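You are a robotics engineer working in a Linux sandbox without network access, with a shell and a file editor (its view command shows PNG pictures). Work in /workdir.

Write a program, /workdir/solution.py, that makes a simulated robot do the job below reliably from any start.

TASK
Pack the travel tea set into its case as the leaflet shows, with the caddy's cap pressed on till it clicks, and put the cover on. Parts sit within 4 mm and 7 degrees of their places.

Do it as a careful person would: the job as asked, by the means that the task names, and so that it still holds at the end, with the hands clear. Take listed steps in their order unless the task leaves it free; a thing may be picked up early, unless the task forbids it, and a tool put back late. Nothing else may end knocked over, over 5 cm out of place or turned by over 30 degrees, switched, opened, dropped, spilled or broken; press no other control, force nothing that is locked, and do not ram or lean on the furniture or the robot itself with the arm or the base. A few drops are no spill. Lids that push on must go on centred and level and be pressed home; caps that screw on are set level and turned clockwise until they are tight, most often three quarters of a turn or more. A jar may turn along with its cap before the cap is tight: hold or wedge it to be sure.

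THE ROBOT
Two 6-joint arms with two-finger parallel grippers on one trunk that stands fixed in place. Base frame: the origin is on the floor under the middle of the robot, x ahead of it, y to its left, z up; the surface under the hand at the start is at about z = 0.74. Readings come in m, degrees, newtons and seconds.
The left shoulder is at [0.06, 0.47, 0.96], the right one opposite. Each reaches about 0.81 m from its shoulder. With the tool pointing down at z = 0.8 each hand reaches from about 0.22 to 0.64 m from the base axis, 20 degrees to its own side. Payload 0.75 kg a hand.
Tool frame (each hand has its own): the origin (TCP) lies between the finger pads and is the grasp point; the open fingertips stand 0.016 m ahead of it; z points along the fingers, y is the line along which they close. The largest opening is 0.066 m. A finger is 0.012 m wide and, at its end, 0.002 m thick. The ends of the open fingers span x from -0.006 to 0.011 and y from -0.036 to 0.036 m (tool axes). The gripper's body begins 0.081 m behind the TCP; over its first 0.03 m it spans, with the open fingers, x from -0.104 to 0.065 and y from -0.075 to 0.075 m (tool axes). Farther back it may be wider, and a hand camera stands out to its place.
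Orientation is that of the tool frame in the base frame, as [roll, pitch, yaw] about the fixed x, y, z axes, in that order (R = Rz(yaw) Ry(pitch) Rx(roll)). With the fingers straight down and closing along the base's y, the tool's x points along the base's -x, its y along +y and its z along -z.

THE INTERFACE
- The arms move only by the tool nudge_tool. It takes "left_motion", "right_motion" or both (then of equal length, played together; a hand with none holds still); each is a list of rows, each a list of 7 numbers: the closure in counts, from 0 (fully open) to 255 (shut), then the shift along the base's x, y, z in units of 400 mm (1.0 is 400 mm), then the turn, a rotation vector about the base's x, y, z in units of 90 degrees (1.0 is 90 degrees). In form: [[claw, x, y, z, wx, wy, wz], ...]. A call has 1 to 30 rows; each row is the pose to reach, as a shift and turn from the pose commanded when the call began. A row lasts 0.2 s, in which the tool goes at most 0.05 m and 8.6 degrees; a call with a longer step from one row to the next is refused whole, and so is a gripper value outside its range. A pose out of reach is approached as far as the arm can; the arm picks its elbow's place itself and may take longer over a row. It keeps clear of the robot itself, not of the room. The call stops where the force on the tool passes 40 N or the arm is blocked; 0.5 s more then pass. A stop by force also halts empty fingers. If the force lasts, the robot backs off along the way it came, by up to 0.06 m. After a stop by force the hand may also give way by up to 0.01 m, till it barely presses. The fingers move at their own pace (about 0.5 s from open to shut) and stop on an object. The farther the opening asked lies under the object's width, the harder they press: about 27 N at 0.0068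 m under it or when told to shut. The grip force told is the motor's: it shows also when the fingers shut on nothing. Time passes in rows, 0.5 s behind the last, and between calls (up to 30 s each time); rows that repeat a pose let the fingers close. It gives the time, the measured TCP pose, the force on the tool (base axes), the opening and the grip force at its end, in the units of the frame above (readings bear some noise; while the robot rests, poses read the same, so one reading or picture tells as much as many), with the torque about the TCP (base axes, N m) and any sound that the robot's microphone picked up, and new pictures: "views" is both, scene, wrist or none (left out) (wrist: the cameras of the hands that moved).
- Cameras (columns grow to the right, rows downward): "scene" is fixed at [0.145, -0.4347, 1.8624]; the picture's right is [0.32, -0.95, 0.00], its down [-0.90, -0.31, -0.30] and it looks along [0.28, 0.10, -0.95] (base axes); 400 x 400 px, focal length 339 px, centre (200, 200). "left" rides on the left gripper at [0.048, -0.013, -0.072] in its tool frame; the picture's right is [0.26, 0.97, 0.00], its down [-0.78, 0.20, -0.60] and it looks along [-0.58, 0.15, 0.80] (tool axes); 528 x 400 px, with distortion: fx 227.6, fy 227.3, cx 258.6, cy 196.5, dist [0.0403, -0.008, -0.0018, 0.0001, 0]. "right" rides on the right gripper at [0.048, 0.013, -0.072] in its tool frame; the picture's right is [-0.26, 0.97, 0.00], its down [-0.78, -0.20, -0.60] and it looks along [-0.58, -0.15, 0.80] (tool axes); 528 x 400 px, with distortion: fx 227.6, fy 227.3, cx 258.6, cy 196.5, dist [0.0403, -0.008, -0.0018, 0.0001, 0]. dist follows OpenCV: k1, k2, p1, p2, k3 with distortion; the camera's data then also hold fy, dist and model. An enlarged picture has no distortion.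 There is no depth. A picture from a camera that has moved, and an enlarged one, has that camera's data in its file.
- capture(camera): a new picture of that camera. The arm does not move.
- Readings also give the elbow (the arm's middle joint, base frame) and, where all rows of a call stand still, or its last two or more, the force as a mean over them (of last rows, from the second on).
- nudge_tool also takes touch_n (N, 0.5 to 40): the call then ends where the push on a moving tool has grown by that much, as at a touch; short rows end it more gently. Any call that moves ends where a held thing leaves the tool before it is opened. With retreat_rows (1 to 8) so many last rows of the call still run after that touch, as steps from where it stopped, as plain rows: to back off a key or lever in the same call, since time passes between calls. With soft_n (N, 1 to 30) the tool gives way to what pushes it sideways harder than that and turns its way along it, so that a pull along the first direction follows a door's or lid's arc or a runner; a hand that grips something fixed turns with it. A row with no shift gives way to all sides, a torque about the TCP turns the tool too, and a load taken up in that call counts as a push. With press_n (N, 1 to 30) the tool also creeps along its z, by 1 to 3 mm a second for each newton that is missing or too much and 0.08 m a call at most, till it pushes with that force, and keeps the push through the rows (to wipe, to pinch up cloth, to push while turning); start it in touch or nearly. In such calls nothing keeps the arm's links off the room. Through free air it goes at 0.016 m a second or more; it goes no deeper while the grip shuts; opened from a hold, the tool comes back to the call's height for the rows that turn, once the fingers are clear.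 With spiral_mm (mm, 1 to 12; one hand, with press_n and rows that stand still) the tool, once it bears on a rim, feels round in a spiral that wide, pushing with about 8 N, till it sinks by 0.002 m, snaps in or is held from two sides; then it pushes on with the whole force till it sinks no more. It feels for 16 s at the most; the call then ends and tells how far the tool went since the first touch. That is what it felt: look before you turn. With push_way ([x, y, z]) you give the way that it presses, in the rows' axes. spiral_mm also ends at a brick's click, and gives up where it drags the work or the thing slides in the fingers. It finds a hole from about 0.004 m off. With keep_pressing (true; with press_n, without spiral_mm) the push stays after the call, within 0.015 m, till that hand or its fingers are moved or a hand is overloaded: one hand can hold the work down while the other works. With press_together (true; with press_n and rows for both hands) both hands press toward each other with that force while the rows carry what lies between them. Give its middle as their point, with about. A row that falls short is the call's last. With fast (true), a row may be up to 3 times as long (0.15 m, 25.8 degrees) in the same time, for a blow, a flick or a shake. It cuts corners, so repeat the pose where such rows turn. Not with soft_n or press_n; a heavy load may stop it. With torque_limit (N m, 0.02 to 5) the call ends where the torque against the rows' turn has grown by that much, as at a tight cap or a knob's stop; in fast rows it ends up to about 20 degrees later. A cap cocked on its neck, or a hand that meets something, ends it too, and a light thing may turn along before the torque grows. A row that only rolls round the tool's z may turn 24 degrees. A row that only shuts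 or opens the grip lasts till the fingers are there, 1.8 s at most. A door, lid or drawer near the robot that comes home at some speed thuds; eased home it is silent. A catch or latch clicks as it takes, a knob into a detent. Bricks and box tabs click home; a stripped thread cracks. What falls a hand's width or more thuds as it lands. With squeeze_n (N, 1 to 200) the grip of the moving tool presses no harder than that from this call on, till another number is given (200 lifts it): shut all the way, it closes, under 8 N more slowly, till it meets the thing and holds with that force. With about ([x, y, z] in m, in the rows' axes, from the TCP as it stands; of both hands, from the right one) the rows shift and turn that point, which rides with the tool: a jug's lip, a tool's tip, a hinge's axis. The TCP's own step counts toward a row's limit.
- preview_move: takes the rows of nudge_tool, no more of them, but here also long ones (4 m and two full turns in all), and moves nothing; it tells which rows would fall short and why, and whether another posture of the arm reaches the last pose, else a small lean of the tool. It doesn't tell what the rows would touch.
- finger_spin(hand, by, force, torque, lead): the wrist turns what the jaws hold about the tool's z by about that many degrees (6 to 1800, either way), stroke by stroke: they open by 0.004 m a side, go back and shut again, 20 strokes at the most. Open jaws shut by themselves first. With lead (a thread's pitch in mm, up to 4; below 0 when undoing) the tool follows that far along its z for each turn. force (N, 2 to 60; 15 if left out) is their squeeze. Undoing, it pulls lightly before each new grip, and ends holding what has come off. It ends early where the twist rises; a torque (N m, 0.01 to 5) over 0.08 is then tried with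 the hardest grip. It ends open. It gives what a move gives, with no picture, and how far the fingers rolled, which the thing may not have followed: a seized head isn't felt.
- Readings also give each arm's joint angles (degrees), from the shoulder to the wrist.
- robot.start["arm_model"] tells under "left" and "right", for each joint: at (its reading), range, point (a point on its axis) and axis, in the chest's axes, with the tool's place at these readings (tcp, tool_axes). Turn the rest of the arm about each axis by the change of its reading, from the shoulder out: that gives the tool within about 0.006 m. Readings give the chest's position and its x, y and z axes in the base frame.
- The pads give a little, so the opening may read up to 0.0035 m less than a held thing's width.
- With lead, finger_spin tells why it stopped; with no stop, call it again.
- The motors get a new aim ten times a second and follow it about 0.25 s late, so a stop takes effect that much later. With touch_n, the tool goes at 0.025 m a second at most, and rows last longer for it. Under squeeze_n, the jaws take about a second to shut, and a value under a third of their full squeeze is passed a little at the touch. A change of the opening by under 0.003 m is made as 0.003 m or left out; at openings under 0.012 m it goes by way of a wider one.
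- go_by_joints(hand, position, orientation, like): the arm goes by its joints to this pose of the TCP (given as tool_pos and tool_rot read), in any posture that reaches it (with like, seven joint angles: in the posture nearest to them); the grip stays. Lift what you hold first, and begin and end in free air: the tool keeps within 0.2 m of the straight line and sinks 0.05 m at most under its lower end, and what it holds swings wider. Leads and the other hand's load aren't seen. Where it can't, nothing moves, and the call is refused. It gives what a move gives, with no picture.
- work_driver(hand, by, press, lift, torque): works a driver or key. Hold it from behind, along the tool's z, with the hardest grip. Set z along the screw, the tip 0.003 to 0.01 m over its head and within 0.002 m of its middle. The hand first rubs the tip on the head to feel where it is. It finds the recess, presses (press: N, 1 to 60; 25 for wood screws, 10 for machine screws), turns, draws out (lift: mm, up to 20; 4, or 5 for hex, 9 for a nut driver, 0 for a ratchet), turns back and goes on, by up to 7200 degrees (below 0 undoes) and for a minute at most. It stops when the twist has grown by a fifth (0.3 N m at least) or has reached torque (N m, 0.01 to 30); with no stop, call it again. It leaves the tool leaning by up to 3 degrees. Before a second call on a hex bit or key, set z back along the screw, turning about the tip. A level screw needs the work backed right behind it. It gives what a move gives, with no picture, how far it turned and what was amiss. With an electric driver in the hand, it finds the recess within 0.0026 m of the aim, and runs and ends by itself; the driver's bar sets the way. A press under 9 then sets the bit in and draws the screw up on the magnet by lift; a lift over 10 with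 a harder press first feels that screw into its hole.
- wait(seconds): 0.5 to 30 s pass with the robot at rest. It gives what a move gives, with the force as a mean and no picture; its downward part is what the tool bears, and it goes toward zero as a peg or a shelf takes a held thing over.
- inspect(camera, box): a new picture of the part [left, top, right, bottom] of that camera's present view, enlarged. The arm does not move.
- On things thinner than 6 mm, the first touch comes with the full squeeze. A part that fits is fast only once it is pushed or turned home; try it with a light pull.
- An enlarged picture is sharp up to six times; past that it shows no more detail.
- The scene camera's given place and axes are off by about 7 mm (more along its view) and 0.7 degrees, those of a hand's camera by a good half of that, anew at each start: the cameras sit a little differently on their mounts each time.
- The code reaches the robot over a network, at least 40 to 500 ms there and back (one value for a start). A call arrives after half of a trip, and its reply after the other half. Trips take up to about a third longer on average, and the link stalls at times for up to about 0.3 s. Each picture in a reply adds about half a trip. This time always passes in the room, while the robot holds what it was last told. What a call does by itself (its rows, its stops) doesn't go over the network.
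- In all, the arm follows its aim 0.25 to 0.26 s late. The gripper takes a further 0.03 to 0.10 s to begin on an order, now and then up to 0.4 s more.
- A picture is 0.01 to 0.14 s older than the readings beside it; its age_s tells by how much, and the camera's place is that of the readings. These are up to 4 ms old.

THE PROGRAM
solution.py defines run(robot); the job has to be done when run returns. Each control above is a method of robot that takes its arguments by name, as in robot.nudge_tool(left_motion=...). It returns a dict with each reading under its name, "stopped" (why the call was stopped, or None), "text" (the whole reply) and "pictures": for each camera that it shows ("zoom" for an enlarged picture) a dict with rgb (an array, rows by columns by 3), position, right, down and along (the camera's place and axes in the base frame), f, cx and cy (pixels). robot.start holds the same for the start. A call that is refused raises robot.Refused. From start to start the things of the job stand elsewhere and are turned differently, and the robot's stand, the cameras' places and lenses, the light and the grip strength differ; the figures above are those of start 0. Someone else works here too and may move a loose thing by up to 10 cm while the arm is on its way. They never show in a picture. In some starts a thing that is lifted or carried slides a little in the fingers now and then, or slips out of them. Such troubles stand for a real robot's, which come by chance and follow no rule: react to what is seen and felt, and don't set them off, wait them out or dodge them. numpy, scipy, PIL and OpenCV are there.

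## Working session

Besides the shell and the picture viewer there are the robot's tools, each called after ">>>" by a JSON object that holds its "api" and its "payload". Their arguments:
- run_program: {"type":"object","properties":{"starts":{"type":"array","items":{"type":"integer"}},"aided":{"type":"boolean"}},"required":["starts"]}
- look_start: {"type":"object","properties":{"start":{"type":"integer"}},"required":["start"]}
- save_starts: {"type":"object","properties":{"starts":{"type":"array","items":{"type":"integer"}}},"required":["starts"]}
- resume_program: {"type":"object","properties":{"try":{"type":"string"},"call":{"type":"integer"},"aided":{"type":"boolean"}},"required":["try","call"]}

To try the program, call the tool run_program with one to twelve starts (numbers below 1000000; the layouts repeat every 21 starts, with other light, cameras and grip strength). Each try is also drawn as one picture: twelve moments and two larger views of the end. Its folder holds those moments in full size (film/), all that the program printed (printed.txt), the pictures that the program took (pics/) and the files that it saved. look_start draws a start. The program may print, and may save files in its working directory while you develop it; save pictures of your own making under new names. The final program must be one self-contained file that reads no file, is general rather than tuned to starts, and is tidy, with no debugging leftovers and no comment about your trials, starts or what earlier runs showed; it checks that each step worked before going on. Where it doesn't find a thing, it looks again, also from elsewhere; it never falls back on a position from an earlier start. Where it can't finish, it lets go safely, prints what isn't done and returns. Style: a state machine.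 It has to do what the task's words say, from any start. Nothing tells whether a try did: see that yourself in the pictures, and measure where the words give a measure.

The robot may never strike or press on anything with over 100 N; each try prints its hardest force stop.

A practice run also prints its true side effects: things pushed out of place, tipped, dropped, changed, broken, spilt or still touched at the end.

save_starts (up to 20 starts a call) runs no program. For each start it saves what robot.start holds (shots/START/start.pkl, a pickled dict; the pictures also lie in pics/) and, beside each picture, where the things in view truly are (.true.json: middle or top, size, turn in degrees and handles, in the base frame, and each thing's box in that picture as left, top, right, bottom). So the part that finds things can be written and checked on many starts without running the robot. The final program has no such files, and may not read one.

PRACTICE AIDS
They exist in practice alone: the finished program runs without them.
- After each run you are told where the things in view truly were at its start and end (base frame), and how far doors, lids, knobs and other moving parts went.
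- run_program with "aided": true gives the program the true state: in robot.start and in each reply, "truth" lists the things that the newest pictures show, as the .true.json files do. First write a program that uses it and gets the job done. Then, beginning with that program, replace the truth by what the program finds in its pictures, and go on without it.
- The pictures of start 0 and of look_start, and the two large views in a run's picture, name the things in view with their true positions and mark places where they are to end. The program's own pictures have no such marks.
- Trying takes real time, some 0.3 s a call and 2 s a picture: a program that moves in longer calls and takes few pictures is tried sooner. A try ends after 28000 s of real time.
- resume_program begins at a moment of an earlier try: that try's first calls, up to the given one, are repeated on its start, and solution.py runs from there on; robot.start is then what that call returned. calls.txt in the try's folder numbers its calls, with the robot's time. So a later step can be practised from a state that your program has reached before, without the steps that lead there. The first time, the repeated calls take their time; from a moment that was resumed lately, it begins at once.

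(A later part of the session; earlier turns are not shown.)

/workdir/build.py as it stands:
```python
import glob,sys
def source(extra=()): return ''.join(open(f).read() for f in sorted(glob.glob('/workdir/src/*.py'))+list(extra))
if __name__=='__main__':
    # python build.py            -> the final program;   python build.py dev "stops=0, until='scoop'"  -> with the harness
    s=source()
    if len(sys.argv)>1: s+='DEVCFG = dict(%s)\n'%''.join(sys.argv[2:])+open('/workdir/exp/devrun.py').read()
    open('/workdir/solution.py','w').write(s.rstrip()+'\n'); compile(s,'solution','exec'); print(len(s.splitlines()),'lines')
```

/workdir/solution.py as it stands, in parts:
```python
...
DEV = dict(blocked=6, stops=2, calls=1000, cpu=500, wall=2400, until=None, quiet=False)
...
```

```bash
cd /workdir && cat src/a_core.py src/e_arm.py src/d_map.py
```

```text
"""Pack the travel tea set into its case in the leaflet's order and put the cover on.

The hand cameras fit the edges of known shapes. The same fits calibrate both arms, so that
things can be set down to about a millimetre. A state machine (see Job) takes each part from
where it lies to its place, by way of a free spot on the table where one arm cannot do both.
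"""
import collections
import copy
import dataclasses
import functools
import itertools

import cv2
import numpy as np
from scipy.linalg import block_diag
from scipy.spatial import ConvexHull
from scipy.spatial.transform import Rotation

MM = 1e-3
DEG = np.pi / 180
UP = np.array([0.0, 0.0, 1.0])
HANDS = ("left", "right")
inv = np.linalg.inv
norm = np.linalg.norm


# ---------------------------------------------------------------- poses

def pose(rotation=None, position=(0.0, 0.0, 0.0)):
    """A 4 x 4 pose, or a stack of them."""
    rotation = np.eye(3) if rotation is None else np.asarray(rotation)
    position = np.asarray(position, float)
    T = np.zeros(np.broadcast_shapes(rotation.shape[:-2], position.shape[:-1]) + (4, 4))
    T[..., :3, :3], T[..., :3, 3], T[..., 3, 3] = rotation, position, 1.0
    return T


def turn(axis, angle):
    """Rotation about the x, y or z axis (0, 1, 2) by an angle or an array of angles."""
    c, s = np.cos(angle), np.sin(angle)
    i, j = (axis + 1) % 3, (axis + 2) % 3
    R = np.zeros(np.shape(angle) + (3, 3))
    R[..., axis, axis], R[..., i, i], R[..., j, j], R[..., j, i], R[..., i, j] = 1.0, c, c, s, -s
    return R


def exp6(x):
    """The pose for a shift and a rotation vector."""
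    return pose(Rotation.from_rotvec(x[..., 3:]).as_matrix(), x[..., :3])


def log6(T):
    """The shift and the rotation vector of a pose."""
    return np.r_[T[:3, 3], Rotation.from_matrix(T[:3, :3]).as_rotvec()]


def apply(T, points):
    """Points carried by a pose, or by each of a stack of poses."""
    return points @ np.swapaxes(T[..., :3, :3], -1, -2) + (T[..., None, :3, 3] if T.ndim > 2 else T[:3, 3])


def shifted(T, by):
    T = T.copy()
    T[..., :3, 3] += by
    return T


def unit(v):
    return v / (norm(v, axis=-1, keepdims=True) + 1e-12)


def capped(v, length):
    return unit(v) * min(norm(v), length)


def heading(T):
    return np.arctan2(T[1, 0], T[0, 0])


def lean(T):
    """Angle between a pose's z axis and the vertical."""
    return np.arccos(np.clip(T[..., 2, 2], -1.0, 1.0))


def levelled(T):
    """The pose after the smallest turn that sets its z axis upright."""
    axis = np.cross(T[:3, 2], UP)
    axis = unit(axis) if norm(axis) > 1e-9 else T[:3, 0]
    return pose(Rotation.from_rotvec(axis * lean(T)).as_matrix() @ T[:3, :3], T[:3, 3])


def pointing(azimuth, tilt=0.0, roll=0.0):
    """Tool rotation with the fingers leaning from straight down toward an azimuth."""
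    return turn(2, azimuth) @ turn(1, np.pi - tilt) @ turn(2, roll)


def between(A, B, count):
    """Poses on the straight way from A to B, A left out."""
    share = np.arange(1, count + 1)[:, None] / count
    rotvec = Rotation.from_matrix(B[:3, :3] @ A[:3, :3].T).as_rotvec()
    return pose(Rotation.from_rotvec(share * rotvec).as_matrix() @ A[:3, :3],
                A[:3, 3] + share * (B[:3, 3] - A[:3, 3]))


def spread(shift, tilt, spin=None, rise=None):
    """Standard deviations of a pose in its own axes, from millimetres and degrees."""
    return np.array([shift * MM, shift * MM, (shift if rise is None else rise) * MM,
                     tilt * DEG, tilt * DEG, (tilt if spin is None else spin) * DEG])


def twists(axes, points, T):
    """How a pose moves, in its own axes, when turned about each of some axes."""
    return np.c_[np.cross(axes, T[:3, 3] - points) @ T[:3, :3], axes @ T[:3, :3]].T


def frame_twists(frame, T):
    """How a pose moves, in its own axes, when shifted along and turned about a frame's axes."""
    slides = np.r_[T[:3, :3].T @ frame[:3, :3], np.zeros((3, 3))]
    return np.c_[slides, twists(frame[:3, :3].T, frame[:3, 3], T)]


# ---------------------------------------------------------------- arm kinematics

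UPPER_ARM, FOREARM, HAND_LENGTH, ELBOW_SET = 0.30594, 0.3, 0.1997, np.arctan2(0.06, 0.3)
REACH = 0.6  # from the shoulder to the wrist
# Plans keep within these joint angles; corrections may pass them by the slack.
JOINT_LOW = np.array([-110, -70, 27.3, -110, 14, -168]) * DEG
JOINT_HIGH = np.array([110, 71.2, 160, 110, 120, 168]) * DEG
JOINT_SLACK = np.array([5, 5, 6.5, 10, 6, 6]) * DEG


def chain(base, q):
    """Tool pose, joint axes and points on them for waist, shoulder, elbow and three wrist angles."""
    q = np.moveaxis(np.asarray(q), -1, 0)
    shoulder, waist = base[:3, 3], base[:3, :3] @ turn(2, q[0])
    elbow = shoulder + UPPER_ARM * (waist @ turn(1, q[1] + ELBOW_SET))[..., 2]
    forearm = waist @ turn(1, q[1] + q[2])
    wrist = elbow + FOREARM * forearm[..., 2]
    rolled = forearm @ turn(2, q[3])
    R = rolled @ turn(1, q[4]) @ turn(2, q[5])
    axes = [waist[..., 2], waist[..., 1], waist[..., 1], forearm[..., 2], rolled[..., 1], R[..., 2]]
    points = [shoulder + 0 * elbow, shoulder + 0 * elbow, elbow, wrist, wrist, wrist]
    return pose(R, wrist + HAND_LENGTH * R[..., 2]), np.stack(axes, -2), np.stack(points, -2)


def joints(base, T):
    """Elbow-up joint angles for tool poses; a pose out of reach gives a straight elbow."""
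    T = inv(base) @ T
    R = T[..., :3, :3]
    d = T[..., :3, 3] - HAND_LENGTH * R[..., 2]
    far = norm(d, axis=-1)
    waist = np.arctan2(d[..., 1], d[..., 0])
    bend = np.arccos(np.clip((far ** 2 - UPPER_ARM ** 2 - FOREARM ** 2) / (2 * UPPER_ARM * FOREARM), -1, 1))
    upper = (np.arctan2(norm(d[..., :2], axis=-1), d[..., 2])
             - np.arctan2(FOREARM * np.sin(bend), UPPER_ARM + FOREARM * np.cos(bend)))
    M = np.swapaxes(turn(2, waist) @ turn(1, upper + bend), -1, -2) @ R
    return np.stack([waist, upper - ELBOW_SET, bend + ELBOW_SET, np.arctan2(M[..., 1, 2], M[..., 0, 2]),
                     np.arccos(np.clip(M[..., 2, 2], -1, 1)), np.arctan2(M[..., 2, 1], -M[..., 2, 0])], -1)


# ---------------------------------------------------------------- moving an arm

OPEN = 0.066
FRICTION = np.array([0.33, 0.66, 0.43, 0.1, 0.08, 0.3]) * DEG
SAG = np.array([2.75, 1.5, 3.0]) * DEG
SCATTER = spread(0.5, 0.12)


class Blocked(Exception):
    """An arm cannot go where it is meant to."""


class Arm:
    """One arm. It rests off its aim by a pose offset, by its sag, and by a friction band against
    each joint's last motion. A Kalman filter learns the three, and every row makes up for them."""

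    def __init__(self, robot, hand):
        self.robot, self.hand, self.reply = robot, hand, robot.start
        start = robot.start
        shoulder = start["chest position"] + np.array(start["arm_model"][hand]["point"][1]) @ start["chest axes"]
        self.given_base = self.base = pose(None, shoulder)
        self.side = 1 if hand == "left" else -1
        self.given_mount = inv(self.reading) @ camera_pose(start["pictures"][hand])
        self.mount, self.offset, self.play = self.given_mount, np.zeros(6), np.zeros(6)
        self.claw, self.heard, self.shunned = 0.0, "", []
        self._restart(sagged=True)

    @property
    def reading(self):
        """Where the robot says the tool is."""
        rotation = Rotation.from_euler("xyz", self.reply[self.hand + "_tool_rot"], degrees=True)
        return pose(rotation.as_matrix(), self.reply[self.hand + "_tool_pos"])

    @property
    def q(self):
        """The joint angles that go with the reading."""
        return joints(self.given_base, self.reading)

    @property
    def tool(self):
        """Where the tool truly is."""
        return chain(self.base, self.q + self.offset + self.play)[0]

    @property
    def width(self):
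        return self.reply[self.hand + "_grip_width"]

    @property
    def push(self):
        """The force with which the tool presses down, friction included."""
        return self.reply[self.hand + "_contact_force"][2]

    def solve(self, T):
        """True joint angles for true tool poses, and whether the arm can take them with ease."""
        q = joints(self.base, T)
        return q, np.all((np.minimum(q, q - self.offset) > JOINT_LOW) & (q - self.offset < JOINT_HIGH), axis=-1)

    def drawn_in(self, T, margin=4 * MM):
        """Tool poses eased into reach: set steeper where the wrist would be nearly straight,
        and drawn toward the shoulder till they leave a margin."""
        waist, _, _, roll, pitch, _ = np.moveaxis(joints(self.base, T), -1, 0)
        steeper = 0.6 * np.maximum(19 * DEG - pitch * np.sign(np.cos(roll) + 0.5), 0)
        T = pose(turn(2, waist) @ turn(1, steeper) @ turn(2, -waist) @ T[..., :3, :3], T[..., :3, 3])
        wrist = T[..., :3, 3] - HAND_LENGTH * T[..., :3, 2] - self.base[:3, 3]
        excess = norm(wrist[..., :2], axis=-1) - np.sqrt(np.maximum((REACH - margin) ** 2 - wrist[..., 2] ** 2, 0))
        return shifted(T, -np.maximum(excess, 0)[..., None] * unit(wrist * [1, 1, 0]))

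    def _restart(self, sagged):
        """Begin the filter anew, with the aim taken from the readings."""
        self.lag = np.r_[np.zeros(6), FRICTION, SAG]
        self.lag_doubt = np.diag(np.r_[spread(3, 1.0), 0.2 * FRICTION + 0.02 * DEG, 0.3 * SAG] ** 2)
        self.aim = self.q - sagged * self._slopes(self.q, np.zeros(6))[0] @ self.lag

    def _slopes(self, q, way):
        """How the joints' lag depends on the filter's state, and on a change of the tool's pose."""
        T, axes, points = chain(self.given_base, np.maximum(q, JOINT_LOW - JOINT_SLACK))
        by_pose = inv(twists(axes, points, T))
        lever = np.cross(axes, T[:3, 3] - 0.12 * T[:3, 2] - points)[:, 2]
        sag = -lever[:, None] * np.eye(4)[[3, 0, 1, 2, 2, 3], :3]
        return np.c_[by_pose[:, :3] @ T[:3, :3].T, by_pose[:, 3:], -np.diag(way), sag], by_pose

    def _send(self, aims):
        """Play joint aims as rows."""
        targets, last = [], chain(self.given_base, self.aim)[0]
        for T in chain(self.given_base, aims)[0]:
            step = log6(inv(last) @ T)
            targets += list(between(last, T, int(max(norm(step[:3]) / 0.048, norm(step[3:]) / (8.2 * DEG))) + 1))
            last = T
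        for batch in np.array_split(np.array(targets), (len(targets) + 20) // 21):
            base = chain(self.given_base, self.aim)[0]
            rotvec = Rotation.from_matrix(batch[:, :3, :3] @ base[:3, :3].T).as_rotvec(degrees=True)
            rows = np.c_[np.full(len(batch), self.claw), (batch[:, :3, 3] - base[:3, 3]) / 0.4, rotvec / 90]
            self.reply = self.robot.nudge_tool(**{self.hand + "_motion": rows.tolist()})
            self.aim = joints(self.given_base, batch[-1])
            self.heard += str(self.reply.get("heard", ""))
            if self.reply["stopped"] or "out of reach" in self.reply["text"]:
                self._restart(sagged=not self.reply["stopped"])
                raise Blocked(self.reply["stopped"] or "out of reach")

    def _learn(self, H, by_pose, lag):
        """Correct the filter by the lag measured at some joints. A wild reading counts for less."""
        error = lag - H @ self.lag
        doubt = H @ self.lag_doubt @ H.T + by_pose * SCATTER ** 2 @ by_pose.T + (0.04 * DEG) ** 2 * np.eye(len(H))
        gain = self.lag_doubt @ H.T @ inv(doubt) / max(1.0, np.sqrt(error @ inv(doubt) @ error / 40))
        self.lag = self.lag + gain @ error
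        self.lag_doubt -= gain @ H @ self.lag_doubt

    def follow(self, path, learn=np.inf):
        """Go through true joint angles, one row each. An end that is too high by learn or more
        is put down to a contact, and does not teach the filter."""
        path = np.asarray(path) - self.offset - self.play
        if (path < np.minimum(JOINT_LOW - JOINT_SLACK, self.q - DEG)).any() or (path > JOINT_HIGH + JOINT_SLACK).any():
            raise Blocked("out of reach")
        here, way, aims, before = self.q, np.zeros(6), [], self.reading
        for q in path:
            moves = np.abs(q - here) > 0.05 * DEG
            way, here = np.where(moves, np.sign(q - here), way), np.where(moves, q, here)
            slopes, by_pose = self._slopes(here, way)
            aims.append(here - slopes @ self.lag)
        wanted, aimed = chain(self.given_base, np.array([path, aims]))[0][..., :3, 3]
        if norm(aimed - wanted, axis=1).max() > 0.06:
            self._restart(sagged=True)
            raise Blocked("the arm lags too far")
        self._send(np.array(aims + aims[-1:] * 2))
        travel = min(norm(log6(inv(before) @ self.reading) * [1, 1, 1, 0.2, 0.2, 0.2]), 0.3)
        self.lag_doubt[:6, :6] += np.diag(spread(0.1 + 3 * travel, 0.02 + 0.6 * travel) ** 2)
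        if way.any() and max(self.reading[2, 3] - wanted[-1, 2], 0) < learn:
            self._learn(slopes[way != 0], by_pose[way != 0], (self.q - self.aim)[way != 0])

    def straight(self, T, step=0.012, learn=np.inf):
        """Go along a straight line to a true tool pose."""
        way = log6(inv(self.tool) @ T)
        count = int(max(norm(way[:3]) / step, norm(way[3:]) / (5 * DEG))) + 1
        self.follow(self.solve(between(self.tool, T, count))[0], learn)

    def settle(self, T, within, learn=np.inf):
        """Go to a true tool pose, and try again while it is missed. Returns the last miss."""
        for _ in range(4):
            self.straight(T, 0.008, learn)
            miss = log6(inv(self.tool) @ T)
            if (self.tool - T)[2, 3] >= learn or norm(miss[:3] * [1, 1, 0.5]) < within and norm(miss[3:]) < 0.8 * DEG:
                break
        return norm(miss[:3])

    def grip(self, width):
        """Open the fingers to a width, or shut them (width 0)."""
        self.claw = float(np.clip(255 * (1 - width / OPEN), 0, 255))
        self._send(np.array([self.aim] * 2))

    def look(self):
        """A new shot from this hand's camera."""
        reply = self.robot.capture(camera=self.hand)
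        self.heard += str(reply.get("heard", ""))
        return Shot(self, reply["pictures"][self.hand])


# ---------------------------------------------------------------- the map and the arms' calibration

JOINT_DOUBT = np.array([1.5, 0.7, 0.7, 3.5, 2.0, 2.0]) * DEG
MOUNT_DOUBT = spread(3.5, 0.45, rise=6.0)
BASE_DOUBT = np.array([5 * MM, 3 * MM, 2.5 * MM, 0.25 * DEG, 0.25 * DEG, 0.25 * DEG])
PLAY_DOUBT = np.array([0.05, 0.07, 0.08, 0.15, 0.15, 0.15]) * DEG
MODEL_DOUBT = spread(0.25, 0.15)


def sighting(shot, body, fit):
    """What a fit tells: a body's pose (or, for None, the hand's own) in the camera's frame, and its weight."""
    information = inv(inv(fit.information + 1e-3 * np.eye(6)) + np.diag(MODEL_DOUBT ** 2))
    return shot, body, inv(shot.camera) @ fit.T, information


class Map:
    """A filter over the arms' joint offsets, camera mounts and bases, and the bodies' poses.
    Each of these is a key (owner, attribute) with six numbers of doubt."""

    def __init__(self, arms):
        self.mean, self.doubt = {}, np.zeros((0, 0))
        for arm in arms:
            for part, sigma in (("offset", JOINT_DOUBT), ("mount", MOUNT_DOUBT), ("base", BASE_DOUBT)):
                self.assume(arm, sigma, part)

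    def assume(self, owner, sigma, part="T"):
        """Forget what was known of a key, and take its present value to be right within sigma."""
        self.mean[owner, part] = getattr(owner, part)
        self.doubt = np.pad(self.doubt, (0, 6 * len(self.mean) - len(self.doubt)))
        slot = 6 * list(self.mean).index((owner, part)) + np.arange(6)
        self.doubt[slot], self.doubt[:, slot] = 0.0, 0.0
        self.doubt[slot, slot] = sigma ** 2

    def loosen(self, body, sigma):
        """Allow for a body having moved by about sigma."""
        slot = 6 * list(self.mean).index((body, "T")) + np.arange(6)
        self.doubt[slot, slot] += sigma ** 2

    def solve(self, sightings, keep=False):
        """Robust least squares over some sightings. Only with keep do they count from now on."""
        shots = list(dict.fromkeys(entry[0] for entry in sightings))
        mean = {**self.mean, **{(shot, "play"): np.zeros(6) for shot in shots}}
        slot = {key: 6 * i + np.arange(6) for i, key in enumerate(mean)}
        prior = block_diag(inv(self.doubt), *[np.diag(PLAY_DOUBT ** -2.0)] * len(shots))
        for _ in range(3):
            strayed = [log6(inv(value) @ getattr(*key)) if value.ndim == 2 else getattr(*key) - value
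                       for key, value in mean.items()]
            H, g = prior.copy(), prior @ np.concatenate(strayed)
            chains = {shot: chain(shot.arm.base, shot.q + shot.arm.offset + shot.play) for shot in shots}
            for shot, body, seen, information in sightings:
                arm, (tool, axes, points) = shot.arm, chains[shot]
                camera, T = tool @ arm.mount, tool if body is None else body.T
                J = {(arm, "mount"): -frame_twists(camera, T)}
                if body is not None:
                    J[arm, "offset"] = J[shot, "play"] = -twists(axes, points, T)
                    J[arm, "base"], J[body, "T"] = -frame_twists(arm.base, T), np.eye(6)
                index, J = np.concatenate([slot[key] for key in J]), np.hstack(list(J.values()))
                error = log6(inv(camera @ seen) @ T)
                weight = information / np.sqrt(1 + error @ information @ error / 12)
                H[np.ix_(index, index)] += J.T @ weight @ J
                g[index] += J.T @ weight @ error
            for key, step in zip(mean, -np.linalg.solve(H, g).reshape(-1, 6)):
                value = getattr(*key)
                setattr(*key, value @ exp6(step) if value.ndim == 2 else value + step)
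        if keep:
            self.mean = {key: getattr(*key) for key in self.mean}
            self.doubt = inv(H)[:len(self.doubt), :len(self.doubt)]
```

```bash
cd /workdir && sed -n 1,140p src/f_find.py
```

```text
# ---------------------------------------------------------------- finding and tracking things

TABLE = 0.74
# Ranges of x and y in which things are looked for first.
WORKTOP = ((0.24, 0.76), (-0.45, 0.46))
AREAS = {"case": ((0.3, 0.7), (-0.5, 0.2)), "board": ((0.35, 0.65), (-0.15, 0.42)),
         "cover": ((0.3, 0.7), (-0.85, -0.25)), "basket": ((0.46, 0.66), (0.15, 0.75)),
         "leaflet": ((0.68, 0.9), (-0.5, 0.1))}
SHAPES = {"case": CASE, "board": BOARD, "cover": COVER, "basket": BASKET, "leaflet": LEAFLET, **PARTS}
ROLLS = (0, -20, 20, -42, 42)  # how the scoop may lie
UPTURNED = 145 * DEG  # the lean from which a thing is upside down
STANDING, ASKEW = spread(15, 0.15, 15, rise=0.3), spread(15, 15)


def yaws(step, span=(0, 360)):
    """Rotations about the vertical, every so many degrees."""
    return turn(2, np.arange(*span, step) * DEG)


def lattice(area, step, z, rotations=np.eye(3)[None]):
    """Poses on a grid over ranges of x and y, with each of some rotations."""
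    places = np.stack(np.meshgrid(*(np.arange(*span, step) for span in area), [z]), -1).reshape(-1, 1, 3)
    return pose(rotations, places).reshape(-1, 4, 4)


def around(point, reach):
    """Ranges of x and y round a point."""
    return [(point[k] - reach, point[k] + reach) for k in (0, 1)]


def search_area(name, misses):
    """Where to look for a thing: farther to the sides each time that it has been missed."""
    x, (right, left) = AREAS.get(name, WORKTOP)
    return x, (right - 0.2 * misses, left + 0.2 * misses)


def peaks(shots, patches, poses, count, apart, others=()):
    """The poses that agree best with the shots' colours and lie well apart, each nudged to its best."""
    score, result = likeness(shots, patches, poses), []
    step = spread(0.12 * apart / MM, 0.0, 4.0, 0.0)
    while len(result) < count and score.max(initial=0) > 0.1:
        T = poses[score.argmax()]
        score[norm(poses[:, :2, 3] - T[:2, 3], axis=1) < apart] = 0
        trials = pose(None, T[:3, 3]) @ exp6(Fit.DRAWS[::8] * step) @ pose(T[:3, :3])
        fine = likeness(shots, patches, trials, others)
        result.append((fine.max(), trials[fine.argmax()]))
    return sorted(result, key=lambda entry: -entry[0])


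def viewers(shots, shape, T, count):
    """Up to so many of the shots that show a shape best."""
    points = apply(T, shape.points[::max(1, len(shape.points) // 40)])
    merit = [shot.shows(points).mean() / norm(shot.camera[:3, 3] - points.mean(0)) for shot in shots]
    return [shots[i] for i in np.argsort(merit)[::-1][:count] if merit[i] > 0.3]


def mirroring(R):
    """The cap's patches when it is tipped over by a rotation. It is light wherever it faces up;
    elsewhere it mirrors the ground, or is dark inside."""
    light, rest = [], []
    for points, normals, paints in (band(22.7, 7, 1, 0, *MIRRORED, count=32), band(21.4, 0, 0, -1, *MIRRORED),
                                    band(11, 0, 0, -1, "dark tin"), band(12, 16, 0, 1, *MIRRORED)):
        rise = normals @ R[2]
        light.append((points[rise > 0.45], normals[rise > 0.45], ("dull tin",)))
        rest.append((points[np.abs(rise) < 0.3], normals[np.abs(rise) < 0.3], paints))
    return [patch for patch in light + rest if len(patch[0])]


def toppled(shape, R):
    """How a part rests when tipped over by a rotation: its pose over the origin, and its patches."""
    rest = pose(R, np.r_[-(R @ shape.middle)[:2], -(shape.points @ R[2]).min()])
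    ring = circle(1.0, 0.0, 20)[:, :3] / MM
    reach = (apply(rest, shape.points) @ ring.T).max(0)[:, None] + 8 * MM
    if shape is PARTS["cap"]:
        patches = mirroring(R)
    elif shape.round:
        patches = [(points, normals, (paints[0] + " lit",)) for points, normals, paints in shape.patches[-2::-1]]
    else:
        patches = [(points, normals @ R, paints) for points, normals, paints in shape.patches[:-1]]
    return rest, patches + shape.sole + [(apply(inv(rest), reach * ring), unit(ring + 0.3 * UP) @ R, GROUND)]


def overturned(shape, T, by=0.0):
    """The pose in which a thing is in the same place, or a little along its axis, but the other way up."""
    return T @ pose(turn(0, np.pi), (shape.height + by) * UP)


def end_for_end(shape, T):
    """Where a round thing lies on its side, the poses in which it lies there the other way round."""
    lying = shape.round and abs(lean(T) - 90 * DEG) < 22 * DEG
    return [overturned(shape, T, by * MM) for by in (0, -10, 10) if lying]


def other_way_up(shot, T):
    """Whether a shot shows the cap to be the other way up than at a pose. Its outline does not tell,
    but in its mouth the far wall is much darker than the rim and the floor."""
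    from_below = apply(inv(T), shot.camera[:3, 3])[2] < 0
    T = T if from_below else overturned(SHAPES["cap"], T)
    eye = unit(apply(inv(T), shot.camera[:3, 3]))
    arc = turn(2, np.arctan2(-eye[1], -eye[0]) + np.linspace(-50, 50, 15) * DEG)
    points = apply(T, np.stack([arc @ [r, 0, z] for r, z in ((20.4, 7), (21.4, 0), (3, 0))]) * MM)
    wall, rim, floor = read(shot.colour, shot.pixels(apply(inv(shot.camera), points)))[..., 0]
    plain = eye[2] < -0.45 and abs(T[2, 2]) > 0.85 and shot.shows(points).mean() > 0.85
    return plain and from_below != (np.median((rim + floor) / 2 - wall) > 0.3)


def lowest(shape, T):
    """The height of a shape's lowest point."""
    return apply(T, shape.points)[:, 2].min()


def foot(shape, T):
    """The height of the highest point of a shape's foot."""
    return T[2, 3] + norm(T[2, :2] * shape.corners[-1, :2])


def pinched(name, grip):
    """A grip (the tool's pose in a thing's frame) once the fingers have centred and squared the thing."""
    T = inv(grip)
    if not SHAPES[name].round:
        T = pose(turn(2, np.arctan(T[0, 1] / T[1, 1]))) @ T
    return inv(shifted(T, [0.0, -apply(T, apply(grip, TIP * MM * UP) * [1, 0, 1])[1], 0.0]))


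def in_hand(shot, name, grip, others, floor):
    """A fit of a held thing, and whether it has slid from a grip: it can only do so between the pads,
    and no lower than a floor."""
    shape, start = SHAPES[name], shot.tool @ inv(grip)
    pads = shot.tool @ pose(None, (PAD_X * MM, 0.0, 0.012))
    firm = Fit([shot], shape, start, np.r_[1.2 * MM, 0.4 * MM, 1.2 * MM, 1.2 * DEG, 1.5 * DEG, 0.5 * DEG], others, pads)
    best, loose = firm, np.r_[3 * MM, 0.5 * MM, 3 * MM, 3 * DEG, 5 * DEG, 0.5 * DEG]
    for angle, slide in itertools.product((0, -10, 10, -22, 22), (0, 6, 12, 19, 26)):
        if best.support < 0.85 or not (slide or angle):
            slid = pads @ pose(turn(1, angle * DEG), -slide * MM * pads[2, :3] * [1, 0, 1]) @ inv(pads) @ start
            fit = Fit([shot], shape, slid, loose, others, pads)
            held = shape.gap(apply(inv(fit.T) @ pads, 5 * MM * UP)) < 2 * MM
            if fit.merit > best.merit and held and lowest(shape, fit.T) > floor - 6 * MM:
                best = fit
    return (best, True) if best.merit > firm.merit + 0.06 and best.support > 0.7 else (firm, False)
```

```bash
cd /workdir && python build.py && cp solution.py sol_038.py && rm -rf src_038 && cp -r src src_038 && grep -c "DEV\|truth\|open(" solution.py; python -m pyflakes solution.py 2>&1 | head; awk 'length>120{print FNR}' solution.py
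```

```text
2065 lines
0
python3.13: No module named pyflakes
```

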